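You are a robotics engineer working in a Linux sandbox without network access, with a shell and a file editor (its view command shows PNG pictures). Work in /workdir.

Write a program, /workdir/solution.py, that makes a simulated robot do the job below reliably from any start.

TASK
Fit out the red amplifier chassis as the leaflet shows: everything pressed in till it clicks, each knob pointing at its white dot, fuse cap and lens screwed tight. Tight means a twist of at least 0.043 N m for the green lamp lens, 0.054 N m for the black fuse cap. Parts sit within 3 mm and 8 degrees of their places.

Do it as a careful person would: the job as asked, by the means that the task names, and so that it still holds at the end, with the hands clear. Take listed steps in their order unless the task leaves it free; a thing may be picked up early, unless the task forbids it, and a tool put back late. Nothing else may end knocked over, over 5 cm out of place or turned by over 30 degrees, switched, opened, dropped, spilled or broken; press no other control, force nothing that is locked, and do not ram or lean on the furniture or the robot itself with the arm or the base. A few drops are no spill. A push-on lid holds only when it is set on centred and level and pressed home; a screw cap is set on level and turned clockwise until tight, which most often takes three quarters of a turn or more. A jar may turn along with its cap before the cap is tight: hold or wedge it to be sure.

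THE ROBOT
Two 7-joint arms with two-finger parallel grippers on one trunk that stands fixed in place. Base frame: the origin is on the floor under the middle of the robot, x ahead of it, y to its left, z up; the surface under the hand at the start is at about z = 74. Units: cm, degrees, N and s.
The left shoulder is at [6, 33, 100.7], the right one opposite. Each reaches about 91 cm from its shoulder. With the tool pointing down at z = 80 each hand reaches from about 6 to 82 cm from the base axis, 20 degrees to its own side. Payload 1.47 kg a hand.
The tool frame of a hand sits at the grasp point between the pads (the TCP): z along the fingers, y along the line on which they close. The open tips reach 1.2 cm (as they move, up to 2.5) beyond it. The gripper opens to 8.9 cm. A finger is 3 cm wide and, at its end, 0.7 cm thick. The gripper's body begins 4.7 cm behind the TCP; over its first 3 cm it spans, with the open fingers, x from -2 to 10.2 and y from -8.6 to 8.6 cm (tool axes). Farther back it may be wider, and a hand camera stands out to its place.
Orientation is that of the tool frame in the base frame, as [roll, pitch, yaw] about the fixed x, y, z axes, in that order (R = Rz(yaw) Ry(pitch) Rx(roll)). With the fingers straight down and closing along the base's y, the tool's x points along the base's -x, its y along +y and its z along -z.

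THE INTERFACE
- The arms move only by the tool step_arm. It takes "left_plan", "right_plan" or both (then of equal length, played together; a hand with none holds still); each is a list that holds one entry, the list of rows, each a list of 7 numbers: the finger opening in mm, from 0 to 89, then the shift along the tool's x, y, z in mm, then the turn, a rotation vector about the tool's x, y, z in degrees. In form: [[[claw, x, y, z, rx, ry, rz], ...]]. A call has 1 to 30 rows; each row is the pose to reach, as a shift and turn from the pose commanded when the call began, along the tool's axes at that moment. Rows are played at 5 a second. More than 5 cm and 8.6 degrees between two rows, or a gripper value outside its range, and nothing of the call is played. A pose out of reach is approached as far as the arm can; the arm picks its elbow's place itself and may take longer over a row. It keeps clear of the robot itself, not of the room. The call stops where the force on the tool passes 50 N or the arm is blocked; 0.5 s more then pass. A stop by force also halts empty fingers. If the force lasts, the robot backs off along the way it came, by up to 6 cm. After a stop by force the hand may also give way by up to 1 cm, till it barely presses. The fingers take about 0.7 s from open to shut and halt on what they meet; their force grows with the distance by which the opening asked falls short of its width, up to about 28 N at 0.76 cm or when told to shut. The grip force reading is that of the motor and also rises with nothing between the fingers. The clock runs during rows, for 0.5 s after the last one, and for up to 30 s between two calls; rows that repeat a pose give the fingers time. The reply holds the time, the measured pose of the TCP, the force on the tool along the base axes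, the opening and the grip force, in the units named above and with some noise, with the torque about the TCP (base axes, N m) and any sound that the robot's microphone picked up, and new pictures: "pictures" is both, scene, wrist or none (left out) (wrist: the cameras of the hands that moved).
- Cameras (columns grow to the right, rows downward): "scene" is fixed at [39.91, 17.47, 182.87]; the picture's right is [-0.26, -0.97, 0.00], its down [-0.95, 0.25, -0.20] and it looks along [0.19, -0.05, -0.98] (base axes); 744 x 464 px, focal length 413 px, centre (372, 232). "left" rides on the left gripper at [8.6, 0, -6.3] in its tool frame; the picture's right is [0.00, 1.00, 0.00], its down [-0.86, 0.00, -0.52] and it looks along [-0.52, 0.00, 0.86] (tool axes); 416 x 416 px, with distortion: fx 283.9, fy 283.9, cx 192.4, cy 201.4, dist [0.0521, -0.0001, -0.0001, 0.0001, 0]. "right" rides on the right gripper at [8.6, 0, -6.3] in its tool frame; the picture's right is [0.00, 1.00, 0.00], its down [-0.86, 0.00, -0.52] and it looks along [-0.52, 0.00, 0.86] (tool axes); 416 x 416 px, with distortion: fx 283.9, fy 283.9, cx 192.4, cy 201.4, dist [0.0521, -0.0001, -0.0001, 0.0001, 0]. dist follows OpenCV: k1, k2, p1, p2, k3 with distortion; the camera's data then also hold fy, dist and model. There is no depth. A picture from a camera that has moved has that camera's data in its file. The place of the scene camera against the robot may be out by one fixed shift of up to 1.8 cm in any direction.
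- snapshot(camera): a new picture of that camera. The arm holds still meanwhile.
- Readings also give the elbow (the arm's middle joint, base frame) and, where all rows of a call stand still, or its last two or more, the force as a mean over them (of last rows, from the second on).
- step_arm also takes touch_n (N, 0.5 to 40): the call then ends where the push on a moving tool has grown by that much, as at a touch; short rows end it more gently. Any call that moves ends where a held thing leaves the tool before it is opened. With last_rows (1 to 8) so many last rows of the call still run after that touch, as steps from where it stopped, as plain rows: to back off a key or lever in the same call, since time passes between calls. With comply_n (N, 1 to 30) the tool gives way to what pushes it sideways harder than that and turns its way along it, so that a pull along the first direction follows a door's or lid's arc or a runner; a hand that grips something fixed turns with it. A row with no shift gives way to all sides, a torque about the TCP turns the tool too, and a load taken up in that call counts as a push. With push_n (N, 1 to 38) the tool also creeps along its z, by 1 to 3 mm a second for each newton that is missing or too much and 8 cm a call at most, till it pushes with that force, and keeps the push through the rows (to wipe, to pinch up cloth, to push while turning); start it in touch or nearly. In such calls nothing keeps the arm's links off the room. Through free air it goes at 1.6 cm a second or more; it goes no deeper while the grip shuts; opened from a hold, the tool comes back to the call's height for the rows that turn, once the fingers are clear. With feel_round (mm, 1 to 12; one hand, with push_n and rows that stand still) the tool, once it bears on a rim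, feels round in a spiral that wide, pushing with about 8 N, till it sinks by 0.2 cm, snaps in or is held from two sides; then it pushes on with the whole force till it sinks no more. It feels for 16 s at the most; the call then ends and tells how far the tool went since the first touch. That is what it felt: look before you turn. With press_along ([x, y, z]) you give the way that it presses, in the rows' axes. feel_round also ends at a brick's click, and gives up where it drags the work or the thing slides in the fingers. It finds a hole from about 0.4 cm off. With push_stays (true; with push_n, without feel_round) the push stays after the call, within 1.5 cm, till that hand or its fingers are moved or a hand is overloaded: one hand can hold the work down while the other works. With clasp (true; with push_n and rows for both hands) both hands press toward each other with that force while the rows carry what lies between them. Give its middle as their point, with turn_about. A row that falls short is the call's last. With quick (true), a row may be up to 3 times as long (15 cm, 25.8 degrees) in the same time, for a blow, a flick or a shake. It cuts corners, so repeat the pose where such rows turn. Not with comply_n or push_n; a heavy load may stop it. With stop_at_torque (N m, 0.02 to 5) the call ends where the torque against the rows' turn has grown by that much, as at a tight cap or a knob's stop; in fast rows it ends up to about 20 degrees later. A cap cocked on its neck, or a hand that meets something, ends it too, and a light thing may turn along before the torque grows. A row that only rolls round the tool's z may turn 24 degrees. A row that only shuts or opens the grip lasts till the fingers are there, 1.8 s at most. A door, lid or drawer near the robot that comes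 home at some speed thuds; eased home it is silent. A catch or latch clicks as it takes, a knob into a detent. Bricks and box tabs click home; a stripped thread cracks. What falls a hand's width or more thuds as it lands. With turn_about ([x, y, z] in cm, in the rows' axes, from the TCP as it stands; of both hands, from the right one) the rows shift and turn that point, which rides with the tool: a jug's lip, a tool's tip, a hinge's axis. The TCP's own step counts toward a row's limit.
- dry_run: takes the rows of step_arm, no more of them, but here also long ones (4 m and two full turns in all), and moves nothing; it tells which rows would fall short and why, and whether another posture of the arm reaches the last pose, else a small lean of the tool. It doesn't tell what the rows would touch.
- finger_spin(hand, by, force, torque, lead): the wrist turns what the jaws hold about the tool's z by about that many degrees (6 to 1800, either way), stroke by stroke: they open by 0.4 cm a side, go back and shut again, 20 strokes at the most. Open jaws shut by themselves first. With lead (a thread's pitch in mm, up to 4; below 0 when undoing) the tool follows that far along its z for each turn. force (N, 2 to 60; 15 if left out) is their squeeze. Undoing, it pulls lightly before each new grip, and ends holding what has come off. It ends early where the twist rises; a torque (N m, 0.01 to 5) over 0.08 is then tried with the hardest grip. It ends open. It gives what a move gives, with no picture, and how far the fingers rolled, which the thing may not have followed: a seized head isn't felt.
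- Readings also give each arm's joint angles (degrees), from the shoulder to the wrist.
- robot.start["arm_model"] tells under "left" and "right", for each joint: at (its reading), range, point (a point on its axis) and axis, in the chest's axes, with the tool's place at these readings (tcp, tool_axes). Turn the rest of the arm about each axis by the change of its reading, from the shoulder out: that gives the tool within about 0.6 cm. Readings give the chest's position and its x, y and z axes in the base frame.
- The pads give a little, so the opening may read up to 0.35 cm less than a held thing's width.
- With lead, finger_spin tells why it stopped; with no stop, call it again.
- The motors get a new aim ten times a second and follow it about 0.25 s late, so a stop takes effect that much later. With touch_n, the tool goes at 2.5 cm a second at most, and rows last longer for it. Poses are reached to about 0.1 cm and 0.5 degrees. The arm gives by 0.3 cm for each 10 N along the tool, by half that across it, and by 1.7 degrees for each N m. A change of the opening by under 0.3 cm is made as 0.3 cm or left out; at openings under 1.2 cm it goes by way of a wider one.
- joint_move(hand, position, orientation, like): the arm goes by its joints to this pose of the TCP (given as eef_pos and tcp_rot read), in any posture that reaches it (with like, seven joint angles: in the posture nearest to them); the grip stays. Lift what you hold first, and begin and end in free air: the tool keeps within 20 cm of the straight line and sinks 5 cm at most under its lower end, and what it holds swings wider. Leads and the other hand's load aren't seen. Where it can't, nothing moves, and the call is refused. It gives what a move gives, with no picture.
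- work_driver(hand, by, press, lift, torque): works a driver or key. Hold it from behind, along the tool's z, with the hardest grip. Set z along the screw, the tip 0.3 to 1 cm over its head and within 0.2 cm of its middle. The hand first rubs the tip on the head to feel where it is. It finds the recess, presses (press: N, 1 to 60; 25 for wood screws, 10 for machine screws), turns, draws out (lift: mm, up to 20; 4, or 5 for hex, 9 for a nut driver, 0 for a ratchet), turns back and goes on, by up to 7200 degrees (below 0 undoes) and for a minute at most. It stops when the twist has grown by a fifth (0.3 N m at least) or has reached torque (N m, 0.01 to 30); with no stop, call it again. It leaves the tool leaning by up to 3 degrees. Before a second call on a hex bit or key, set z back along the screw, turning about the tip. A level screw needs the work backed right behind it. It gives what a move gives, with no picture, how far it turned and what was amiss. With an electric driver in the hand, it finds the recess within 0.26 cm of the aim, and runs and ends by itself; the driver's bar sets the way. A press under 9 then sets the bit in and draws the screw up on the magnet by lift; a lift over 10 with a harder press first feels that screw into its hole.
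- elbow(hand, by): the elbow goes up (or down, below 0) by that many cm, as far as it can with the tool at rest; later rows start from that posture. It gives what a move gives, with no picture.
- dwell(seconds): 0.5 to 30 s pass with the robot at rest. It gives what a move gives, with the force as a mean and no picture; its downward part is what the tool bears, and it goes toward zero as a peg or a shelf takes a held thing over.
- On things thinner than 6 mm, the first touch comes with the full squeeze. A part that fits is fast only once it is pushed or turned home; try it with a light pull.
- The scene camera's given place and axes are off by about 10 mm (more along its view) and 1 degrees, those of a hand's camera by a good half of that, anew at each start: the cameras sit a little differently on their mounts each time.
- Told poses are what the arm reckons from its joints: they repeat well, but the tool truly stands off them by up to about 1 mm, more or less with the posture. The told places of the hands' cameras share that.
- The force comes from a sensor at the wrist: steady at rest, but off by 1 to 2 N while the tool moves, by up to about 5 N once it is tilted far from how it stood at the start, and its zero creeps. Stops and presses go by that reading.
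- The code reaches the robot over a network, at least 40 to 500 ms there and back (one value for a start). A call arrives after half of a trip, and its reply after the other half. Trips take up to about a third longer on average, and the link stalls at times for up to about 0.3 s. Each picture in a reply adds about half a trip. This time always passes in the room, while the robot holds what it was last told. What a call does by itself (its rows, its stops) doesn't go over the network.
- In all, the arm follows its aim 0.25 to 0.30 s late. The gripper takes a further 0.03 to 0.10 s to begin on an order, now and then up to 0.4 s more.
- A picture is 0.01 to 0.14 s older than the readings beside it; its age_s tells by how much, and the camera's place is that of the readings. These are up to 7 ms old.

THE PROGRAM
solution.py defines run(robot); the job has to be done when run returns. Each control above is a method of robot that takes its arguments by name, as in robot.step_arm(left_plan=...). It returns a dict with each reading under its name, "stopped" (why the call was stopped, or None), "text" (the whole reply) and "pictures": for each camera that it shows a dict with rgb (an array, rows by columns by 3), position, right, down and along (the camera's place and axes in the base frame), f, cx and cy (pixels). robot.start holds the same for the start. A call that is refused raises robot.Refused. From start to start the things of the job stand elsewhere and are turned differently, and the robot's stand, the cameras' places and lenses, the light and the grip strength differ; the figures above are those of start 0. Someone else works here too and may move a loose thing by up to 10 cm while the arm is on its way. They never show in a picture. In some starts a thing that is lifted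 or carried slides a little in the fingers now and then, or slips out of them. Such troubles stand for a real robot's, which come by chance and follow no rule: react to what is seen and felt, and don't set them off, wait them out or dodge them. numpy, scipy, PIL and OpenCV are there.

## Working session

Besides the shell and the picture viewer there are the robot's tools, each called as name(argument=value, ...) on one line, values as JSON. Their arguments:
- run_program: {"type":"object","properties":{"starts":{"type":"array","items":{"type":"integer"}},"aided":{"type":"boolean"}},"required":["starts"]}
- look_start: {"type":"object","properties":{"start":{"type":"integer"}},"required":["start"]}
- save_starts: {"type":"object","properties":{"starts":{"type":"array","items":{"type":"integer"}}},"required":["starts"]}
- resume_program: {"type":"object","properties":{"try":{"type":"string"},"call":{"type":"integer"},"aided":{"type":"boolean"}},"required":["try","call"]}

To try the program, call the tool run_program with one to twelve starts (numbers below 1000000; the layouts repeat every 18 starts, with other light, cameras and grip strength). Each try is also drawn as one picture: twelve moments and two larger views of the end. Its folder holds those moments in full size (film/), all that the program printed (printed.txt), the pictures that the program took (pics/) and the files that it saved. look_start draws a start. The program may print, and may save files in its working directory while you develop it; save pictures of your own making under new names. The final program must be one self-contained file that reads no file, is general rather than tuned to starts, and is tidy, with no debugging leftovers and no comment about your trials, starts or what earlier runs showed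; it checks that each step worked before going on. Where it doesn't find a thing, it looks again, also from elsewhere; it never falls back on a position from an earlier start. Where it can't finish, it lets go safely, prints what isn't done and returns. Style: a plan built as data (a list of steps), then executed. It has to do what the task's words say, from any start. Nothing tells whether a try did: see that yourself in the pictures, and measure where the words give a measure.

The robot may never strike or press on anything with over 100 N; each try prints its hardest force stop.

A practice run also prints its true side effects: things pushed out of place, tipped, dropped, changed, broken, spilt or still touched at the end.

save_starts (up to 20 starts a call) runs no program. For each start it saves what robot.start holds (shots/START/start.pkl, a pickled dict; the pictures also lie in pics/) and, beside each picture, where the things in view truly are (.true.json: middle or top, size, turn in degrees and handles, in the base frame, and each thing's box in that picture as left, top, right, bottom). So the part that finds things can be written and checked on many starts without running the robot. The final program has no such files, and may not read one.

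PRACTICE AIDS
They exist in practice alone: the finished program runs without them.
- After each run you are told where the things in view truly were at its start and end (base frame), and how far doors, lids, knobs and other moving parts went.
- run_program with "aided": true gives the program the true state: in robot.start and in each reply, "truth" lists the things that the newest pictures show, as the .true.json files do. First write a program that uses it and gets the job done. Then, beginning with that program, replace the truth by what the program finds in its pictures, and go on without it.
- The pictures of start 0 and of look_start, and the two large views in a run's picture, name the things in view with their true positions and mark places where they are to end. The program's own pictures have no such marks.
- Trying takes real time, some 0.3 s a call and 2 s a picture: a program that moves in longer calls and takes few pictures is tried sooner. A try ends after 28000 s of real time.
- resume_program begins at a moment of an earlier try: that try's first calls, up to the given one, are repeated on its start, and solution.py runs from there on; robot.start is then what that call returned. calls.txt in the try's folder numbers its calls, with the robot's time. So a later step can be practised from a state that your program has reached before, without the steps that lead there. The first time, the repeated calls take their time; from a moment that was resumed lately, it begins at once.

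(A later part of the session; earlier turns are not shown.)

```bash
cd /workdir && cat src/a_head.py src/b_robot.py
```

```text
"""Fits out the amplifier chassis as its leaflet shows. Lengths are in cm, angles in degrees."""
from contextlib import suppress
from dataclasses import dataclass
from itertools import islice

import cv2
import numpy as np
from scipy.optimize import least_squares
from scipy.spatial.transform import Rotation

HANDS = ("left", "right")
X, Y, Z = np.eye(3)


class Trouble(Exception):
    """A step did not go as planned."""


class NoWay(Trouble):
    """The arm cannot be brought into a posture."""


# ---------------------------------------------------------------- geometry

def unit(v):
    v = np.asarray(v, float)
    return v / np.linalg.norm(v, axis=-1, keepdims=True)


def turn(axis, degrees):
    return Rotation.from_rotvec(np.asarray(axis, float) * degrees, degrees=True).as_matrix()


def rotvec(R):
    return Rotation.from_matrix(R).as_rotvec(degrees=True)


def pose(p=(0, 0, 0), R=None):
    T = np.eye(4)
    T[:3, 3] = p
    if R is not None:
        T[:3, :3] = R
    return T


def inverse(T):
    return pose(-T[:3, :3].T @ T[:3, 3], T[:3, :3].T)


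def apply(T, points):
    return np.asarray(points, float) @ T[:3, :3].T + T[:3, 3]


def shifted(T, d):
    return pose(T[:3, 3] + d, T[:3, :3])


def between(A, B, t):
    """The pose at the fraction t of the straight way from A to B."""
    w = rotvec(A[:3, :3].T @ B[:3, :3])
    return pose(A[:3, 3] + t * (B[:3, 3] - A[:3, 3]), A[:3, :3] @ turn(w, t))


def apart(A, B):
    """Distance and angle between two poses."""
    return np.linalg.norm(A[:3, 3] - B[:3, 3]), np.linalg.norm(rotvec(A[:3, :3].T @ B[:3, :3]))


def ground_distance(a, b):
    """The distance between points as seen from above."""
    return np.linalg.norm((a - b)[..., :2], axis=-1)


def along(p, axis):
    """A pose at p with its z along the axis and its y level."""
    z = unit(axis)
    y = Y if abs(z[2]) > 0.9 else unit(np.cross(Z, z))
    x = unit(np.cross(y, z))
    return pose(p, np.c_[x, np.cross(z, x), z])


def heading(v):
    return np.degrees(np.arctan2(v[1], v[0]))


def level(degrees):
    return np.array([np.cos(np.radians(degrees)), np.sin(np.radians(degrees)), 0.0])


def pointing(yaw, lean=0.0, roll=0.0):
    """Tool axes: fingers down, leant toward the heading yaw, camera ahead of them at roll 0."""
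    return turn(Z, yaw) @ turn(Y, -lean) @ np.diag([1.0, -1.0, -1.0]) @ turn(Z, roll)


# ---------------------------------------------------------------- the robot's body

# Spheres round the left arm with all joints at zero: link, offset from the shoulder, radius.
ARM_SPHERES = np.array([
    (1, 0, -7.5, 1, 6.3), (1, 0, -7.5, 10, 6.2), (1, 0, -1, 11, 5.8), (1, 0, 0, 17, 5.2),
    (2, 0.5, 0, 23, 5.3), (2, 5.3, -2.5, 29.3, 5.8), (3, 5.3, 6, 29.3, 5.8), (3, 1.4, 6, 33.7, 5.4),
    (3, -2.5, 6, 38, 5.7), (3, -2.5, 0, 38.5, 5.4), (3, -2.5, 0, 44, 4.8),
    (4, -2.5, 0.5, 49, 4.7), (4, -2.5, 4, 53, 3.4), (4, -2.5, 6.5, 56.5, 3.1), (4, -2.5, 6.8, 60, 3.5),
    (4, -2.5, 5.5, 63.5, 4.5), (5, -2.5, -1.5, 63.5, 5.0), (5, -6.5, 0, 64.8, 4.9),
    (5, -9.8, 0, 64.3, 5.0), (5, -10.1, 0, 68.5, 4.4)])
LINK_ROOM = ARM_SPHERES[:, 4] + np.where(np.arange(len(ARM_SPHERES)) < 15, 3.0, 1.0)     # radii with a safe margin
CAMERA_IN_TOOL = pose((8.6, 0, -6.3), np.c_[Y, unit((-0.8562, 0, -0.5166)), unit((-0.5166, 0, 0.8562))])
PAD_LENGTH = 3.8
BODY = 40               # the hand's spheres from this one on lie behind the pads
HOUSING = -24           # and from this one on behind the fingers


def tip_reach(gap):
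    """How far the finger tips stand beyond the TCP at this opening."""
    return np.sqrt(5.5 ** 2 - (gap / 2 - 0.9) ** 2) - 3.0


def hand_spheres(gap):
    """Spheres (x, y, z, radius) that fill the gripper and its camera, in tool axes."""
    tip, half = tip_reach(gap), gap / 2
    swing = np.arcsin((half - 0.9) / 5.5) + 0.3
    out = [(x * (1.55 - r), s * (half + r), tip - back, r) for s in (-1, 1) for x in (-1, -0.33, 0.33, 1)
           for back, r in ((0.35, 0.35), (0.95, 0.4), (1.7, 0.5), (2.5, 0.52), (3.3, 0.55))]
    for s in (-1, 1):
        out += [(x, s * (half + 1.1), tip - 4.5, 0.8) for x in (-0.8, 0.8)]
        out += [(x, s * (1.3 + share * (half - 0.7)), share * (tip + 3) - 8.4, 0.65)
                for x in (-1.4, 0, 1.4) for share in (0.5, 0.75)]
        out += [(0, s * (half + 2.5), tip - 6.0, 1.0),
                (0, s * (3.5 + 5.3 * np.sin(swing)), -9.06 + 5.3 * np.cos(swing), 0.9)]
    out += [(x, y, -5.6, 1.0) for x in (-1.1, 1.1) for y in np.linspace(-4, 4, 6)]
    for z, r in ((-7.3, 2.5), (-10, 3.0), (-12.7, 3.5)):
        out += [(0, y * (5.2 - r), z, r) for y in (-1, 0, 1)]
    out += [(0, 0, -16.5, 4.2), (0, 4.6, -16.3, 1.5), (0, -4.6, -16.3, 1.5),
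            (9.3, 0, -7.4, 2.2), (7, 0, -9.2, 0.9), (5, 0, -10.6, 0.9)]
    out += [(-5.1, y, z, 1.6) for y in (-0.9, 0.9) for z in (-8.3, -10.3)]
    return np.array(out)


class Arm:
    """Kinematics of one arm; every method takes a batch of postures."""

    def __init__(self, start, side):
        model = start["arm_model"][side]
        points, axes = np.array(model["point"], float), unit(model["axis"])
        tool = pose(model["tcp"], np.array(model["tool_axes"], float).T)
        for j, angle in enumerate(model["at"]):
            R = turn(axes[j], -angle)
            back = pose(points[j] - R @ points[j], R)
            points[j + 1:], axes[j + 1:] = apply(back, points[j + 1:]), axes[j + 1:] @ R.T
            tool = back @ tool
        chest = np.array(start["chest position"], float)
        self.points, self.axes = points + chest, np.round(axes)
        self.tool = pose(tool[:3, 3] + chest, np.round(tool[:3, :3]))
        self.shoulder = self.points[0]
        self.mirror = 1 if side == "left" else -1
        self.low, self.high = (np.array(model["range"], float) + [6, -6]).T
        self.low[[0, 2, 3, 5]], self.high[[0, 2, 3]] = (-125, -120, 24, -78), (125, 120, 155)
        self.link = ARM_SPHERES[:, 0].astype(int)
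        self.centres = ARM_SPHERES[:, 1:4] * [1, self.mirror, 1] + self.shoulder
        self.cross = np.array([np.cross(np.eye(3), a) for a in self.axes])

    def frames(self, q):
        q = np.radians(np.atleast_2d(q))[..., None, None]
        step = np.tile(np.eye(4), (len(q), 7, 1, 1))
        step[..., :3, :3] += np.sin(q) * self.cross + (1 - np.cos(q)) * (self.cross @ self.cross)
        step[..., :3, 3] = self.points - (step[..., :3, :3] @ self.points[..., None])[..., 0]
        for j in range(1, 7):
            step[:, j] = step[:, j - 1] @ step[:, j]
        return step

    def forward(self, q):
        return self.frames(q)[:, 6] @ self.tool

    def spheres(self, q):
        """Centres of the arm's spheres, and the tool's poses."""
        F = self.frames(q)
        L = F[:, self.link]
        return (L[..., :3, :3] @ self.centres[..., None])[..., 0] + L[..., :3, 3], F[:, 6] @ self.tool

    def jacobian(self, F):
        axes = (F[..., :3, :3] @ self.axes[..., None])[..., 0]
        points = (F[..., :3, :3] @ self.points[..., None])[..., 0] + F[..., :3, 3]
        tip = (F[:, 6] @ self.tool)[:, None, :3, 3]
        return np.concatenate([np.cross(axes, tip - points), 20 * axes], 2)

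    def agility(self, q):
        """How far the postures are from a singular one."""
        return np.linalg.svd(self.jacobian(self.frames(q)), compute_uv=False)[:, -1]

    def solve(self, q, target, rounds=40):
        """Postures near q that put the tool at the target(s), and whether each got there."""
        q = np.array(np.atleast_2d(q), float)
        target = np.broadcast_to(target, (len(q), 4, 4))
        miss = np.full(len(q), np.inf)
        live = np.arange(len(q))
        for _ in range(rounds):
            F = self.frames(q[live])
            T, goal = F[:, 6] @ self.tool, target[live]
            spin = Rotation.from_matrix(goal[:, :3, :3] @ T[:, :3, :3].transpose(0, 2, 1)).as_rotvec()
            error = np.c_[goal[:, :3, 3] - T[:, :3, 3], 20 * spin]
            miss[live] = np.linalg.norm(error, axis=1)
            going = miss[live] > 0.01
            if not going.any():
                break
            live, J, error = live[going], self.jacobian(F[going]), error[going]
            error *= np.minimum(1, 12 / miss[live])[:, None]
            change = J @ np.linalg.solve(J.transpose(0, 2, 1) @ J + 0.4 * np.eye(6), error[..., None])
            q[live] = np.clip(q[live] + np.degrees(change[..., 0]), self.low, self.high)
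        return q, miss < 0.05

    def follow(self, q, poses):
        """The postures that rows through these poses lead to, and whether all were reached."""
        q = np.atleast_2d(q)
        way, fine = [], np.ones(len(q), bool)
        for T in poses:
            nxt, reached = self.solve(q, T, 12)
            fine &= reached & (np.abs(nxt - q).max(1) < 25)
            q = nxt
            way.append(q)
        return np.stack(way, 1), fine

    def seeds(self, target):
        """Elbow-up postures to start from, with the wrist bent either way."""
        wrist = target[:3, 3] - 24.7 * target[:3, 2] - self.shoulder
        base = -self.mirror * heading(wrist)
        reach = np.clip(np.linalg.norm(wrist), 25, 64)
        lift, bend = np.interp(reach, [25, 45, 64], [-40, 5, 60]), np.interp(reach, [25, 45, 64], [140, 110, 40])
        return np.array([(base + a, lift, -1.3 * a, bend, j5, j6, j7)
                         for a in (-50, -25, 0, 25, 50) for j5, j6 in ((0, 50), (0, -40), (-110, 40), (110, 40))
                         for j7 in (-90, 90)])

    def within_reach(self, targets, spare=0.0):
        """A quick test that leaves out poses which no posture can reach."""
        z = targets[:, :3, 2]
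        d = targets[:, :3, 3] - 24.67 * z - self.shoulder
        axial = (d * z).sum(1)
        radial = np.sqrt(np.maximum((d * d).sum(1) - axial ** 2, 0))
        return np.hypot(radial - 7.6, axial) < 64.6 - spare


# ---------------------------------------------------------------- obstacles

class Solids:
    """Boxes (pose, half sizes) and cylinders (pose of the middle, radius, half length)."""

    def __init__(self, boxes=(), cylinders=()):
        self.boxes, self.cylinders = list(boxes), list(cylinders)

    def __add__(self, other):
        return Solids(self.boxes + other.boxes, self.cylinders + other.cylinders)

    def grown(self, by):
        return Solids([(T, half + by) for T, half in self.boxes], [(T, r + by, h + by) for T, r, h in self.cylinders])

    def clearance(self, centres, radii):
        """The least gap between the solids and each of a batch of sphere sets."""
        least = np.full(len(centres), 4.0)
        centres = centres.astype(np.float32)
        middle = centres.mean(1)
        span = np.linalg.norm(centres - middle[:, None], axis=2).max(1) + radii.max()
        for T, *size in self.boxes + self.cylinders:
            near = np.flatnonzero(self.distance(middle, T, size) - span < least)
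            if len(near):
                gaps = (self.distance(centres[near], T, size) - radii).min(1)
                least[near] = np.minimum(least[near], gaps)
        return least

    def gaps(self, frames, spheres):
        """The least gap between the solids and these spheres (x, y, z, radius), for each frame that carries them."""
        return self.clearance(carried(frames, spheres), spheres[:, 3])

    @staticmethod
    def distance(points, T, size):
        local = (points - T[:3, 3].astype(np.float32)) @ T[:3, :3].astype(np.float32)
        x, y, z = np.abs(local[..., 0]), np.abs(local[..., 1]), np.abs(local[..., 2])
        if len(size) == 1:
            out = [x - float(size[0][0]), y - float(size[0][1]), z - float(size[0][2])]
        else:
            out = [np.hypot(x, y) - float(size[0]), z - float(size[1])]
        outside = np.sqrt(sum(np.maximum(o, 0) ** 2 for o in out))
        return outside + np.minimum(np.maximum.reduce(out), 0)


def box(low, high, frame=np.eye(4)):
    low, high = np.array(low, float), np.array(high, float)
    return frame @ pose((low + high) / 2), (high - low) / 2


def cylinder(frame, radius, bottom, top):
    return frame @ pose((0, 0, (bottom + top) / 2)), radius, (top - bottom) / 2


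def carried(poses, spheres):
    """Centres of spheres given in tool axes, for a batch of tool poses."""
    return spheres[:, :3] @ poses[:, :3, :3].transpose(0, 2, 1) + poses[:, None, :3, 3]


def sphere_gaps(a, a_radii, b, b_radii):
    """The least gap between two batches of sphere sets."""
    return (np.linalg.norm(a[:, :, None] - b[:, None], axis=3) - a_radii[:, None] - b_radii).min((1, 2))
```

```bash
cd /workdir && cat src/d_hand.py
```

```text
# ---------------------------------------------------------------- moving a hand

class Hand:
    """One arm with its gripper: straight moves by rows, and swings by joints round the obstacles."""

    def __init__(self, robot, side, readings):
        self.robot, self.side, self.readings = robot, side, readings
        self.arm = Arm(robot.start, side)
        self.opening = min(self.gap, 8.9)
        self.load = np.zeros((0, 4))
        self.other, self.clicked = None, False
        self.rest = self.joints             # where it waits while the other hand works
        self.shunned = []                   # postures that the robot would not take
        self.random = np.random.default_rng(0)

    def read(self, name):
        return np.array(self.readings[f"{self.side}_{name}"], float)

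    @property
    def pose(self):
        return pose(self.read("eef_pos"), Rotation.from_euler("xyz", self.read("tcp_rot"), degrees=True).as_matrix())

    @property
    def joints(self):
        return self.read("joint angles")

    @property
    def gap(self):
        return float(self.read("finger_gap"))

    @property
    def laden(self):
        return self.gap > self.opening + 0.25 and self.read("grasp_force") > 8

    def call(self, control, **arguments):
        self.readings.update(getattr(self.robot, control)(**arguments))
        heard = self.readings["text"].partition("heard:")[2].partition("\n")[0]
        self.clicked |= "snap" in heard or "click" in heard
        if heard: log('    heard', heard[:80])  #L
        return not self.readings["stopped"]

    def play(self, shifts, turns, **options):
        """One call of rows, given in cm and degrees along the tool's axes; False where it was stopped."""
        rows = np.c_[np.full(len(shifts), 10.0 * self.opening), 10 * np.array(shifts), turns]
        return self.call("step_arm", **{f"{self.side}_plan": [rows.tolist()]}, **options)

    def move(self, target, step=2.0, **options):
        """Goes straight to the target; False where it was stopped on the way."""
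        for _ in range(6):
            change = inverse(self.pose) @ target
            shift, spin = change[:3, 3], rotvec(change[:3, :3])
            rows = int(max(np.linalg.norm(shift) / step, np.linalg.norm(spin) / 6)) + 1
            share = np.arange(1, min(rows, 30) + 1)[:, None] / rows
            if not self.play(share * shift, share * spin, **options):
                return False
            if rows <= 30:
                break
        return True

    def shift(self, by, step=2.0, **options):
        return self.move(shifted(self.pose, by), step, **options)

    def approach(self, target, step, touch):
        """Goes straight down to the target until it touches something; tells how high over that it ends."""
        short = np.inf
        for _ in range(4):
            before = short
            self.move(target, step, touch_n=touch)
            short = apart(self.pose, target)[0]
            if short < 0.12 or before - short < 0.15:
                break
        return (self.pose - target)[2, 3]

    def grip(self, opening):
        """Drives the fingers toward this opening and tells where they halt."""
        self.opening = float(np.clip(opening, 0, 8.9))
        self.play(np.zeros((4, 3)), np.zeros((4, 3)))
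        return self.gap

    def wrench(self, readings=3):
        """Force and torque on the tool at rest, along its own axes."""
        taken = []
        for _ in range(readings):
            self.call("dwell", seconds=0.5)
            taken.append([self.read("wrist_force"), self.read("ft_torque")])
        return np.mean(taken, 0) @ self.pose[:3, :3]

    def force(self, zero):
        """The force on the tool, in the base frame, over that of the wrench zero."""
        return self.read("wrist_force") - self.pose[:3, :3] @ zero[0]

    def twist(self, wrench, axis):
        """The torque of this wrench about the upright through a point."""
        force, torque = wrench @ self.pose[:3, :3].T
        return torque[2] + np.cross(self.pose[:3, 3] - axis, force)[2] / 100

    def bear_down(self, zero, centre):
        """Presses a little harder, straight down over this point."""
        aside = 0.02 * self.force(zero) + 0.5 * (centre - self.pose[:3, 3])
        self.shift((*aside[:2], -0.25), 0.15)

    def ease(self, zero):
        """Gives way until the tool no longer presses on anything."""
        for _ in range(12):
            if np.linalg.norm(self.force(zero)) < 4:
                break
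            self.shift(0.025 * self.force(zero), 0.3)

    def haul(self, step, zero):
        """Makes this small move in the base frame with a gripped load, bearing it a little and letting it turn."""
        torque = self.read("ft_torque") - self.pose[:3, :3] @ zero[1]
        target = nudged(step @ self.pose, (0, 0, 0.8 * torque[2]))[0]
        self.move(shifted(target, 0.012 * (self.force(zero)[2] + 7) * Z), 0.15)

    def turn_down(self, axis, degrees, **options):
        """Turns clockwise about the upright through this point; False where it was stopped."""
        start, rows = self.pose, int(np.ceil(abs(degrees) / 2))
        pivot = apply(inverse(start), (*axis[:2], start[2, 3]))
        turns = np.outer(np.arange(1, rows + 1) * -degrees / rows, start[2, :3])
        return self.play(np.zeros((rows, 3)), turns, turn_about=pivot.tolist(), **options)

    def feel_in(self, force, radius):
        """Presses straight down, feeling round for the hole."""
        self.play(np.zeros((3, 3)), np.zeros((3, 3)), push_n=force, feel_round=10 * radius,
                  press_along=(-self.pose[2, :3]).tolist())

    def clearance(self, q, solids, gap=None, load=None):
        """The least gap between the arm, the hand or its load and anything else, for a batch of postures."""
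        links, tools = self.arm.spheres(q)
        hand = hand_spheres(self.gap if gap is None else gap)
        spheres = np.r_[hand, self.load if load is None else load]
        radii, housing = ARM_SPHERES[:, 4], hand[HOUSING:]
        room = np.minimum(solids.clearance(links, LINK_ROOM), solids.gaps(tools, spheres))
        front = np.concatenate([links[:, -4:], carried(tools, housing)], 1)
        front_radii = np.r_[radii[-4:], housing[:, 3]]
        column = np.broadcast_to(self.arm.shoulder - np.outer((0, 9, 18), Z), (len(links), 3, 3))
        own = sphere_gaps(front, front_radii, np.concatenate([links[:, :7], column], 1), np.r_[radii[:7], 8, 7, 7])
        far_links, far_tool = self.other.arm.spheres(self.other.rest)
        far, far_radii = np.concatenate([far_links, carried(far_tool, housing)], 1), np.r_[radii, housing[:, 3]]
        other = sphere_gaps(np.concatenate([links, front], 1), np.r_[radii, front_radii], far, far_radii)
        shunned = [np.abs(np.atleast_2d(q) - posture).max(1) / 4 - 3 for posture in self.shunned]
        return np.minimum.reduce([room, own - 1.5, other - 5, *shunned])

    def posture(self, poses, solids, gap=None):
        """The best posture at the first pose from which rows lead through the others, or None."""
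        arm, now = self.arm, self.joints
        q, reached = arm.solve(np.r_[arm.seeds(poses[0]), [now]], poses[0], 50)
        q = q[reached]
        if not len(q):
            return None
        way, fine = arm.follow(q, poses)
        flat = way.reshape(-1, 7)
        agility = arm.agility(flat).reshape(len(q), -1).min(1)
        clear = self.clearance(flat, Solids(), gap, np.zeros((0, 4)))
        clear = np.minimum(clear, solids.clearance(arm.spheres(flat)[0], LINK_ROOM) - 0.5)
        clear = clear.reshape(len(q), -1).min(1)
        fine &= (agility > (2.5 if len(poses) > 1 else 1.0)) & (clear > 0)
        cost = (4 * np.maximum(0, 1 - agility / 5) - 0.5 * np.minimum(clear, 2) + np.abs(q - now).sum(1) / 200
                + np.abs(q[:, [2, 4, 6]]).max(1) / 100 + np.abs(q[:, 2]) / 100)
        return q[np.argmin(np.where(fine, cost, np.inf))] if fine.any() else None

    def route(self, goal, groups):
        """Postures between which the joints may run evenly to the goal, or None: two trees grown till they meet."""
        start = self.joints
        ends = [self.clearance(np.array([start, goal]), group) for group in groups]
        patience = 10       # within so many degrees from a tight end, the way has to gain a cm of room
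        middle, span = (f(self.arm.forward([start, goal])[:, :3, 3], axis=0) for f in (np.mean, np.ptp))
        leeway = span / 2 + ((5, 8, 3) if len(self.load) else 100)      # a load is carried low and over the bench

        def free(a, b):
            q = np.linspace(a, b, int(np.abs(a - b).max() / 1.5) + 2)
            if (np.abs(self.arm.forward(q)[:, :3, 3] - middle) > leeway).any():
                return False
            slack = np.abs(q[:, None] - [start, goal]).max(2) / patience - 0.15
            return all((self.clearance(q, group) >= np.minimum((end + slack).min(1), 1.8)).all()
                       for group, end in zip(groups, ends))

        if free(start, goal):
            return [goal]
        trees = [[(start, None)], [(goal, None)]]
        low = np.maximum(np.minimum(start, goal) - 40, self.arm.low)
        high = np.minimum(np.maximum(start, goal) + 40, self.arm.high)
        for n in range(1500):
            aim, patience, leeway = self.random.uniform(low, high), max(10, n / 10), leeway + 0.02
            near = min(trees[n % 2], key=lambda node: np.linalg.norm(node[0] - aim))
            if n % 4 > 1:       # little shifts of the tool find the way out of a tight place
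                nearby = pose(self.random.normal((0, 0, 2), 2)) @ self.arm.forward(near[0])
                aim = self.arm.solve(near[0], nearby, 6)[0][0]
            new = near[0] + (aim - near[0]) * min(1, self.random.uniform(5, 25) / (np.abs(aim - near[0]).max() + 0.1))
            if not free(near[0], new):
                continue
            trees[n % 2].append((new, near))
            meet = min(trees[1 - n % 2], key=lambda node: np.linalg.norm(node[0] - new))
            if free(new, meet[0]):
                halves = []
                for node in ((new, near), meet)[::1 - 2 * (n % 2)]:
                    halves.append([])
                    while node:
                        halves[-1].append(node[0])
                        node = node[1]
                way, out = halves[0][::-1] + halves[1], []
                while len(way) > 1:
                    way = way[next(k for k in range(len(way) - 1, 0, -1) if k == 1 or free(way[0], way[k])):]
                    out.append(way[0])
                return out
        return None

    def climb(self, groups):
        """Goes straight up out of a tight place, as far as that helps."""
        q, rooms = self.joints, []
        for height in range(15):
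            way, fine = self.arm.follow(q, [shifted(self.arm.forward(self.joints)[0], height * Z)])
            q, room = way[0, 0], np.array([self.clearance(way[0], group)[0] for group in groups])
            if height and (not fine[0] or self.arm.agility(q)[0] < 2 or room[0] < min(rooms[0][0] - 0.2, 1)):
                break
            rooms.append(room)
        least = np.min(rooms, 1)
        height = np.argmax(least >= min(1.5, least.max() - 0.2))
        if height:
            self.shift(height * Z, 1.5)

    def swing(self, goal, *groups):
        """Goes to a posture, round the first group of solids and as far as may be round the others."""
        if np.abs(goal - self.joints).max() > 3:
            self.climb(groups)
        for _ in range(4):
            way = self.route(goal, groups)
            if way and all(map(self.run_joints, way)):
                return
            if not way or np.array_equal(self.shunned[-1], goal):
                break
        log('    no way', self.joints, goal.round(0), way is None)  #L
        self.shunned.append(goal)
        raise NoWay("the arm finds no way")

    def run_joints(self, goal, splits=0):
        """One leg of a route, in pieces that keep the tool near a straight line; False where the arm strays."""
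        start = self.joints
        tools = self.arm.forward(np.linspace(start, goal, 9))
        track = tools[:, :3, 3]
        bow = np.linalg.norm(track - np.linspace(track[0], track[-1], 9), axis=1).max()
        sag = min(track[0, 2], track[-1, 2]) - track[:, 2].min()
        if splits < 5 and (bow > 8 or sag > 2 or np.abs(goal - start).max() > 100):
            return self.run_joints((start + goal) / 2, splits + 1) and self.run_joints(goal, splits + 1)
        try:
            if not self.call("joint_move", hand=self.side, position=track[-1].tolist(), like=goal.tolist(),
                             orientation=Rotation.from_matrix(tools[-1, :3, :3]).as_euler("xyz", True).tolist()):
                raise Trouble("the arm was stopped on its way")
            if np.ptp(self.arm.spheres([self.joints, goal])[0], axis=0).max() < 2.5:
                return True
            log('    strayed', goal.round(0), self.joints)  #L
        except self.robot.Refused:
            log('    refused', start, goal.round(0), splits)  #L
            if splits < 2:
                return self.run_joints((start + goal) / 2, 2) and self.run_joints(goal, 2)
        self.shunned.append(goal)
        return False

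    def go(self, poses, *groups):
        """Swings to the first of these poses that it can take; False if there is none."""
        solids = sum(groups, Solids())
        spheres = np.r_[hand_spheres(self.gap), self.load]
        poses = np.array(poses)
        fine = self.arm.within_reach(poses) & (solids.gaps(poses, spheres) > 1.5)
        postures = (self.posture([T], solids) for T in poses[fine])
        for q in islice((q for q in postures if q is not None), 5):
            with suppress(NoWay):
                self.swing(q, *groups)
                return True
        return False
```

```bash
cd /workdir && cat src/e_plan.py
```

```text
# ---------------------------------------------------------------- planning grasps

@dataclass(eq=False)
class Grasp:
    tool: np.ndarray        # in the part's frame
    width: float            # between the pads
    cost: float = 0.0
    firm: bool = True       # fit to stand the part up or to press it home


@dataclass
class Goal:
    """Frames of which a part is to take one: from rise above, and with room to be turned clockwise by sweep."""
    frames: list
    rise: float
    sweep: int = 0
    prices: object = 0.0
    place: str = "bench"


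@dataclass
class Visit:
    """From the posture q, the tool comes straight down to the pose tool, with the part at frame."""
    frame: np.ndarray
    tool: np.ndarray
    goal: Goal
    gap: float              # of the open fingers
    q: np.ndarray


@dataclass
class Move:
    hand: Hand
    part: Part
    grasp: Grasp
    pick: Visit
    put: Visit


PICK_PLAYS, PUT_PLAYS = (1.5, 0.8), (1.0,)     # by how much the fingers open wider than the part
GYRATION = 15.0         # how far from its middle the chassis rubs on the bench, on average


def upright_grasps(kind):
    """Grasps of a standing part; the fingers lean toward its x, or along a knob's blade."""
    out = []
    for n, low in enumerate(kind.lows):
        for lean in (0, 8, 12, 15, 18, 22, 26, 30, 40, 50, 60):
            axes = pointing(0, lean)
            ahead = np.interp(lean, (0, 15, 45, 90), (-1.5, -0.55 if kind in (LENS, CAP) else -1.0, 0, 1.0))
            centre = (ahead, 0, low) + 1.5 * axes[:, 0] - tip_reach(kind.width) * axes[:, 2]
            for roll in (0, 180):
                for yaw in (90, -90) if kind is KNOB else (0,):
                    tool = pose(-0.4 * Y * (kind is KNOB), turn(Z, yaw)) @ pose(centre, pointing(0, lean, roll))
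                    out.append(Grasp(tool, kind.width, (lean / 40) ** 2 + 0.5 * n + roll / 400))
    return out


def lying_grasp(kind, middle, depth, lean, roll):
    """A grasp across a lying part, whose x points down, with the pads' lowest corner by depth under its axis."""
    axes, tip = pointing(0, lean), tip_reach(kind.width)
    centre = max(depth, 0.2) * X - 1.5 * np.sign(axes[0, 0]) * axes[:, 0] - tip * axes[:, 2]
    heights = np.linspace(-6, 6, 241)
    x, _, z = ((np.outer(heights, Z) - centre) @ axes).T
    on_pad = (np.abs(x) < 1.5) & (np.abs(z - tip + PAD_LENGTH / 2) < PAD_LENGTH / 2)
    return pose(centre + (min(depth - 0.2, 0), 0, middle - heights[on_pad].mean()), pointing(0, lean, roll))


def lying_grasps(kind):
    """Grasps of a lying part: deep ones across it; for tight places shallow ones, at an end, and from end to end."""
    out = []
    height, slope, _ = kind.rests[0]
    spare = min(0.25, kind.width / 4)
    for n, middle in enumerate(kind.middles):
        deepest = height + middle * np.sin(np.radians(slope)) - spare
        for depth in [deepest] + [d for d in (0.75, 0.3, -0.15) if d < deepest - 0.25 and (d > 0 or height > 1.5)]:
            for lean in (30, 38, 45, 52, 58, 64, 72, 90, 105, 120, 135) if depth > 0 else (90,):
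                cost = abs(lean - 45) / 40 + 0.5 * n + 2 * (deepest - depth) + 2 * (depth < 0)
                firm = depth >= min(deepest, 0.7)
                out += [Grasp(lying_grasp(kind, middle, depth, lean, roll), kind.width, cost, firm)
                        for roll in (0, 180)]
    depths = height - spare, min(0.45, height - spare)
    barrel = [z for z, radius in kind.outline if abs(2 * radius - kind.width) < 0.1]
    ends = (barrel[0] - 0.3, barrel[-1] + 0.3) if len(barrel) > 1 else ()
    for depth, middle, roll in lattice(depths, ends, (0, 180)):
        if all(radius < kind.width / 2 + 0.05 for z, radius in kind.outline if abs(z - middle) < 1.8):
            centre = (depth - tip_reach(kind.width), 0, middle)
            out.append(Grasp(pose(centre, pointing(0, 90, roll)), kind.width, 3.5 - depth, False))
    depths = np.unique([*depths, depths[1] - min(kind.outline[0][1], kind.outline[-1][1]) / 2])
    for depth, aside, roll in lattice(depths, (0, -0.45, 0.45, -0.9, 0.9) if kind.length < 7.5 else (), (0, 180)):
        centre = (depth - tip_reach(kind.length), aside, kind.length / 2)
        out.append(Grasp(pose(centre, np.c_[Y, Z, X] @ turn(Z, roll)), kind.length, 4 + abs(aside) - depth, False))
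    return out


# Where the small parts are pinched after a fall: middle of the line between the pads, its heading, its length.
PINCHES = {LENS: [((0, 0, 0.35), 90, 2.04)], CAP: [((0, 0, 1.2), 90, 2.06)],
           KNOB: [((0, 0.27, 1.5), 90, 3.07)] + [((0, 0, 0.35), across, 1.9) for across in (0, 25, -25)]}
SAFE_TILT = {LENS: 36, CAP: 20, KNOB: 24}       # from which they fall back on their feet


def pinches(part):
    """Grasps of a small part that does not stand, by the end of the pads or a corner, from all round."""
    out = []
    for centre, across, width in PINCHES[part.kind]:
        if part.kind is not KNOB or abs(part.frame[2, :3] @ level(across)) < 0.2:
            for angle, corner, roll in lattice(range(0, 360, 10), (-1.15, 0, 1.15), (0, 180)):
                tool = pose(centre, pointing(across - 90, angle, roll)) @ pose((corner, 0, 0.4 - tip_reach(width)))
                out.append(Grasp(tool, width, abs(corner) / 2 + 4 * (1 + (part.frame @ tool)[2, 2]), False))
    return out


def trailing(chassis, place, way, length):
    """The frames that the chassis slides through, cm by cm, as this place on it is pulled this way."""
    frames = [chassis]
    for _ in range(length):
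        lever = frames[-1][:3, :3] @ (*place, 0)
        spin = np.degrees(np.cross(lever, way)[2] / (GYRATION ** 2 + lever @ lever))
        frames.append(nudged(frames[-1], (*way[:2], spin), (*place, 0))[0])
    return np.array(frames[1:])


class Planner:
    def __init__(self, hand, world):
        self.hand, self.world = hand, world

    def outward(self, place):
        return heading(place - self.hand.arm.shoulder)

    def alike(self, kind, frame, rise, **more):
        """The goal of all frames that stand for this pose of a part."""
        z = frame[:3, 2]
        if kind is KNOB:
            return Goal([frame], rise, **more)
        if abs(z[2]) > 0.8:
            yaws = self.outward(frame[:3, 3]) + np.arange(0, 360, 5 if more.get("sweep") else 15)
            return Goal([along(frame[:3, 3], z) @ pose(R=turn(Z, yaw)) for yaw in yaws], rise, **more)
        x, tilts = unit(z * z[2] - Z), np.array([0, -8, 8, -16, 16, -25, 25, -33, 33, -42, 42, -50, 50])
        frames = [pose(frame[:3, 3], np.c_[x, np.cross(z, x), z] @ turn(Z, tilt)) for tilt in tilts]
        return Goal(frames, rise, prices=np.abs(tilts) / 15, **more)

    def options(self, kind, grasps, goal, solids, plays):
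        """For each grasp, the goal's frames where the hand has room: (cost, frame, opening), best first."""
        count = len(goal.frames)
        frames, holds = np.tile(goal.frames, (len(grasps), 1, 1)), np.repeat([g.tool for g in grasps], count, 0)
        tools, widths = frames @ holds, np.repeat([g.width for g in grasps], count)
        cost, gaps = np.full(len(tools), np.inf), np.zeros(len(tools))
        usable = self.hand.arm.within_reach(tools) & ((tools @ CAMERA_IN_TOOL)[:, 2, 3] > self.world.bench[2, 3] + 2)
        for width in set(widths):
            for n, play in enumerate(plays):
                opening = min(max(width, kind.girth) + play, 8.9)
                stations = [(opening, lift, 0) for lift in np.r_[0, 0.7, 1.5:goal.rise:1.5, goal.rise]]
                stations += [(width, 0, 0)] + [(opening, 0, angle) for angle in range(10, goal.sweep + 1, 10)]
                fine = np.flatnonzero(usable & (widths == width) & np.isinf(cost))
                for gap, lift, angle in stations:
                    spheres = hand_spheres(gap)
                    spheres[:BODY, 3] -= 0.2
                    at = pose(lift * Z) @ frames[fine] @ pose(R=turn(Z, -angle)) @ holds[fine]
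                    fine = fine[solids.gaps(at, spheres) > 0.25]
                cost[fine], gaps[fine] = 0.6 * n, opening
        for tool in self.world.failed:
            difference = np.abs(tools - tool)[:, :3]
            similar = (difference[..., :3].max((1, 2)) < 0.2) & (difference[..., 3].max(1) < 2.5)
            cost[similar] += 20 if goal.place == "seat" else np.inf
        out = unit((frames[:, :3, 3] - self.hand.arm.shoulder) * (1, 1, 0))
        x, _, z = (out[:, None] @ tools[:, :3, :3])[:, 0].T
        cost += 0.5 * (1 - x) + 1.5 * (np.hypot(*tools[:, :2, 2].T) - z)
        cost, gaps = cost.reshape(-1, count) + goal.prices, gaps.reshape(-1, count)
        return [[(c[k], goal.frames[k], g[k]) for k in np.argsort(c) if np.isfinite(c[k])] for c, g in zip(cost, gaps)]

    def visit(self, grasp, options, goal, solids):
        for _, frame, gap in options[:4] + options[4::len(options) // 5 + 1]:
            tool = frame @ grasp.tool
            poses = [shifted(tool, h * Z) for h in np.linspace(goal.rise, -0.4, int(goal.rise / 2) + 2)]
            poses += [frame @ pose(R=turn(Z, -angle)) @ grasp.tool for angle in range(10, goal.sweep + 1, 10)]
            q = self.hand.posture(poses, solids, gap)
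            if q is not None:
                return Visit(frame, tool, goal, gap, q)
        return None

    def put(self, kind, grasp, goal, solids):
        return goal.frames and self.visit(grasp, self.options(kind, [grasp], goal, solids, PUT_PLAYS)[0], goal, solids)

    def grasps(self, kind, part=None):
        """The grasps of this part, or of a standing one of its kind, that keep the gripper's body off it."""
        own = Part(kind, np.eye(4)).solids()
        if not part or part.stands:
            grasps = upright_grasps(kind)
        else:
            grasps = pinches(part) if kind in PINCHES else lying_grasps(kind)
        bodies = np.array([apply(g.tool, hand_spheres(g.width)[BODY:, :3]) for g in grasps])
        return [g for g, room in zip(grasps, own.clearance(bodies, hand_spheres(2)[BODY:, 3])) if room > 0.1]

    def transfer(self, part, goal, without=()):
        """The move that brings the part to one of the goal's frames, or None. A pinched part is stood up aslant."""
        if not goal.frames:
            return None
        kind, solids = part.kind, self.world.solids((part, *without))
        source = self.alike(kind, part.frame, 6.0 if part.stands else 5.0)
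        grasps, upright = self.grasps(kind, part), goal.frames[0][2, 2] > 0.8
        if upright and kind in PINCHES and not part.stands and goal.place == "bench":
            way = level(heading(-source.frames[0][2]))
            slant = pose(way + 0.2 * Z, turn(np.cross(Z, way), SAFE_TILT[kind])) @ pose(-way)
            source.frames = [frame @ inverse(slant) for frame in source.frames]
            grasps = [Grasp(slant @ g.tool, g.width, g.cost + 4 * (1 + (slant @ g.tool)[2, 2])) for g in grasps]
        grasps = [g for g in grasps if g.firm or not upright]
        if not grasps:
            return None
        picks = {g: found for g, found in zip(grasps, self.options(kind, grasps, source, solids, PICK_PLAYS)) if found}
        grasps = sorted(picks, key=lambda g: g.cost + picks[g][0][0])
        for batch in (grasps[n:n + 24] for n in range(0, len(grasps), 24)):
            puts = {g: found for g, found in zip(batch, self.options(kind, batch, goal, solids, PUT_PLAYS)) if found}
            for grasp in sorted(puts, key=lambda g: g.cost + picks[g][0][0] + puts[g][0][0]):
                pick = self.visit(grasp, picks[grasp], source, solids)
                put = pick and self.visit(grasp, puts[grasp], goal, solids)
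                if put:
                    return Move(self.hand, part, grasp, pick, put)
        return None

    def seats(self, step):
        """The goals that stand for the step's seat; for a screwed part, one for each length of stroke."""
        return [self.alike(step.kind, self.world.seat(step), step.travel + 2.5, sweep=sweep, place="seat")
                for sweep in ((60, 40, 30, 20) if step.way == "screw" else (0,))]

    def grip_again(self, step):
        """A grasp of the part that stands in the step's seat, and the way down to it."""
        solids, grasps = self.world.solids([self.world.placed[step]]), self.grasps(step.kind)
        for goal in self.seats(step):
            goal.rise = 6.0
            found = {g: o for g, o in zip(grasps, self.options(step.kind, grasps, goal, solids, PUT_PLAYS)) if o}
            for grasp in sorted(found, key=lambda g: g.cost + found[g][0][0]):
                visit = self.visit(grasp, found[grasp], goal, solids)
                if visit:
                    return grasp, visit
        raise Trouble(f"the hand has no way to the {step.name}")

    def free_places(self, part, upright, away_from=None):
        """A goal of roomy places for a part: in the rack or on the bench top, where it is easily taken up again."""
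        kind, world, shoulder = part.kind, self.world, self.hand.arm.shoulder
        solids = sum((p.solids() for p in world.parts if p is not part), world.bare_chassis())
        if upright and kind.holes:
            holes = np.array([hole for other in KINDS if other.pins == kind.pins for hole in world.holes(other)])
            distances = ground_distance(holes[:, :3, 3], (away_from or part).middle)
            holes = holes[(solids.gaps(holes, kind.spheres) > 0.3) & (distances > (8 if away_from else 1))]
            return Goal([frame for hole in holes for frame in self.alike(kind, hole, 0).frames], 6.0, place="rack")
        places = apply(world.bench, lattice(np.arange(-7.5, 30, 1.5), np.arange(-8, 52, 1.5), [0]))
        places = places[ground_distance(places, shoulder) < (70 if upright else 77)]
        places = places[ground_distance(places, (away_from or part).middle) > (12 if away_from else 2)]
        solids += Solids(world.room().boxes[1:]) + world.reserved
        frames, prices = [], []
        for yaw in range(-180, 180, 30):
            rest, facing = (UPRIGHT, 90) if upright else (part.rest, 180)
            rests = np.array([resting(kind, rest, p, self.outward(p) + yaw + facing) for p in places])
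            room = solids.gaps(rests, kind.spheres)
            price = np.where(room > 0.8, 4 - room + np.abs(ground_distance(places, shoulder) - 56) / 20, np.inf)
            if not upright and kind not in PINCHES:
                spheres, open_to = hand_spheres(kind.girth + 1.2), []
                for lean in (38, 58, 90):
                    tools = rests @ lying_grasp(kind, kind.middles[0], 0.5, lean, 0)
                    open_to.append(self.hand.arm.within_reach(tools, 2.5) & (solids.gaps(tools, spheres) > 0.3))
                price += np.select([open_to[0] & open_to[1], open_to[0] | open_to[1], open_to[2]], [0, 1.5, 5], np.inf)
            for before in world.left.get(part, ()):
                price[np.abs(rests - before).max((1, 2)) < 0.8] = np.inf
            price += abs(np.sin(np.radians(yaw))) * (kind is KNOB) if upright else abs(yaw) / 25
            for _ in range(10):
                best = np.argmin(price)
                if np.isfinite(price[best]):
                    frames.append(rests[best])
                    prices.append(price[best])
                    price[np.linalg.norm(places - places[best], axis=1) < 2.5] = np.inf
        return Goal(frames, 6.0 if upright else 5.0, prices=np.array(prices))

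    def way_on(self, part, without=()):
        """A move that stands the part up, or else lays it where it is easier to take."""
        upright = self.free_places(part, True)
        move = self.transfer(part, upright, without)
        return move or (not part.stands and self.transfer(part, self.free_places(part, False), without))

    def next_move(self, step):
        """A move that seats a part for this step, else one that prepares for that."""
        world = self.world
        parts = sorted(world.loose(step.kind), key=lambda part: (not part.stands, not world.precarious(part)))
        if not parts:
            raise Trouble(f"no {step.kind.name} is to be found")

        def plain():
            return self.first_move((self.transfer(part, goal) for goal in self.seats(step) for part in parts),
                                   map(self.way_on, parts), map(self.make_room, parts))

        move = self.warily(plain) or self.first_move(map(self.slide, parts), map(self.fetch, parts), self.tidying())
        if move is None:
            world.failed.clear()
            raise Trouble(f"the hand has no way to the {step.kind.name}")
        return move

    def warily(self, plan):
        """The move that plan gives with the hand kept wide of parts that may roll, else with it close by them."""
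        for wary in (True, False):
            self.world.wary = wary
            if move := plan():
                return move
        return None

    @staticmethod
    def first_move(*choices):
        return next((move for moves in choices for move in moves if move), None)

    def fetch(self, part):
        """A move by which the other hand brings a part to where this one can take it."""
        return Planner(self.hand.other, self.world).transfer(part, self.free_places(part, part.stands))

    def tidying(self):
        """Moves that stand lying parts up, which makes room on the bench."""
        return (self.transfer(part, self.free_places(part, True)) for part in self.world.loose() if not part.stands)

    def make_room(self, part):
        """A move that takes away a neighbour which hinders the part."""
        gaps = {other: part.room(other.solids()) for other in self.world.loose() if other is not part}
        near = [other for other in sorted(gaps, key=gaps.get) if gaps[other] < 3.9]
        if not self.way_on(part, near):
            return None
        near.sort(key=lambda other: not self.way_on(part, [other]))
        return self.first_move(self.transfer(other, self.free_places(other, other.stands, part)) for other in near)

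    def slide(self, part):
        """A move that draws a hemmed-in part into the open, under the tips of the fingers."""
        kind, solids = part.kind, self.world.solids([part])
        if not (kind is KNOB if part.stands else kind.middles):
            return None
        frame, gap = self.alike(kind, part.frame, 0).frames[0], kind.width / 2
        hand, around = hand_spheres(gap), Solids(solids.boxes[1:], solids.cylinders)
        ways = np.array([level(angle) for angle in range(0, 360, 20)])
        paths = np.array([[shifted(frame, d * way) for d in np.linspace(0, 3.5, 8)] for way in ways])
        room = around.gaps(paths.reshape(-1, 4, 4), kind.spheres).reshape(len(ways), -1)
        for k, roll in lattice(np.argsort(-room[:, -1]), (0, 180)).astype(int):
            if part.stands:
                hold = pose((0, 0, kind.length + tip_reach(gap)), pointing(90, 0, roll))
            else:
                hold = pose((-0.87 * kind.width / 2 - tip_reach(gap), 0, kind.middles[0]), pointing(0, 90, roll))
            tools, end = paths[k] @ hold, apply(inverse(self.world.bench), paths[k, -1, :3, 3])
            if (room[k].min() > min(room[k, 0] - 0.05, 0.3) and room[k, -1] > room[k, 0] + 0.5 and end[0] > -7
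                    and solids.gaps(tools, hand).min() > 0):
                poses = [shifted(tools[0], 3 * Z), *tools[::2], tools[-1], shifted(tools[-1], 3 * Z)]
                q = self.hand.posture(poses, solids, gap)
                if q is not None:
                    goal = Goal([], 3.0, place="slide")
                    ends = (Visit(paths[k, n], tools[n], goal, gap, q) for n in (0, -1))
                    return Move(self.hand, part, Grasp(hold, gap), *ends)
        return None

    def clearing_move(self):
        """A move that takes a part out of the chassis's way, or None where that is free."""
        world = self.world
        gaps = {part: part.room(world.reserved) for part in world.loose() if not (part.stands and part.kind.holes)}
        near = [part for part in sorted(gaps, key=gaps.get) if gaps[part] < (0.7 if part.stands else 3.5)]
        move = self.warily(lambda: self.first_move(map(self.way_on, near), map(self.make_room, near)))
        move = move or self.first_move(map(self.slide, near))
        if move is None and any(gaps[part] < 0.5 for part in near):
            raise Trouble("a part lies in the chassis's way")
        return move

    def seatable(self, step, chassis):
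        """Whether the step can be done, with all earlier ones done, where the chassis stands at this frame."""
        world = World(self.world.bench, chassis)
        world.parts = [Part(earlier.kind, world.seat(earlier), True) for earlier in PLAN[:PLAN.index(step)]]
        goal, solids, grasps = Planner(self.hand, world).seats(step)[-1], world.solids(), self.grasps(step.kind)
        options = self.options(step.kind, grasps, goal, solids, PUT_PLAYS)
        return any(found and self.visit(grasp, found, goal, solids) for grasp, found in zip(grasps, options))

    def reach_limits(self):
        """For each step, the distance from the shoulder that its seat may have; None where all are near enough."""
        world, limits, needs = self.world, [], []
        for step in PLAN:
            way = (self.hand.arm.shoulder - world.seat(step)[:3, 3]) * (1, 1, 0)
            nearer = (d for d in np.r_[-0.15, 0.6:15] if self.seatable(step, shifted(world.chassis, d * unit(way))))
            needs.append(next(nearer, 15))
            limits.append(np.linalg.norm(way) - (needs[-1] + 0.8 if needs[-1] > 0 else -2))
        log('needs', np.array(needs))  #L
        return np.array(limits) if max(needs) > 0 else None

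    def pulls(self, limits):
        """Pulls at the transformers that bring the seats within their limits: (handle, frames of the chassis)."""
        world, shoulder = self.world, self.hand.arm.shoulder
        outline = np.r_[lattice(np.linspace(-22, 22, 23), (-10, 10), [1], [0]),
                        lattice((-22, 22), np.linspace(-10, 10, 11), [1], [0])]
        seats, fixed = np.array([step.seat for step in PLAN]), Solids(world.room().boxes[1:4])

        def cost(pulls):
            end = pulls[-1][1][-1] if pulls else world.chassis
            beyond = ground_distance(apply(end, seats), shoulder) - limits
            return np.maximum(beyond, 0).sum() + sum(0.4 + 0.03 * len(frames) for _, frames in pulls)

        plans = [[]]
        for _ in range(3):
            for plan in list(plans):
                start = plan[-1][1][-1] if plan else world.chassis
                for handle in HANDLES:
                    place, across, _ = handle
                    if ground_distance(apply(start, (*place, 0)), shoulder) > 76:
                        continue
                    for side, slant in lattice((0, 180), (-24, -12, 0, 12, 24)):
                        frames = trailing(start, place, start[:3, :3] @ level(across + side + slant), 9)
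                        count = np.cumprod(fixed.gaps(frames, outline) > 0.6).sum()
                        plans += [plan + [(handle, frames[:n])] for n in range(1, count + 1)]
            plans = sorted(plans, key=cost)[:12]
        return plans[0]

    def handle_grip(self, handle):
        """A way down to a grip across a transformer, or None."""
        (place, across, width), chassis, solids = handle, self.world.chassis, self.world.solids()
        gap = min(width + 3, 8.9)
        spheres = hand_spheres(gap)
        outward = 90 * round((self.outward(apply(chassis, (*place, 0))) - heading(chassis[:3, 0])) / 90)
        for lean, roll in lattice((0, 7, 14, 20), (90, -90)):
            axes = chassis[:3, :3] @ pointing(outward, lean, roll + across - outward)
            lowest = (spheres[:, :3] @ axes[2] - spheres[:, 3]).min() - tip_reach(width) + tip_reach(gap)
            tool = pose(apply(chassis, (*place, DECK + 0.7 - lowest)), axes)
            q = self.hand.posture([shifted(tool, h * Z) for h in (7, 3.5, 0)], solids, gap)
            if q is not None and solids.gaps(tool[None], spheres)[0] > -0.3:
                return Visit(chassis, tool, Goal([], 7.0), gap, q)
        return None
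```

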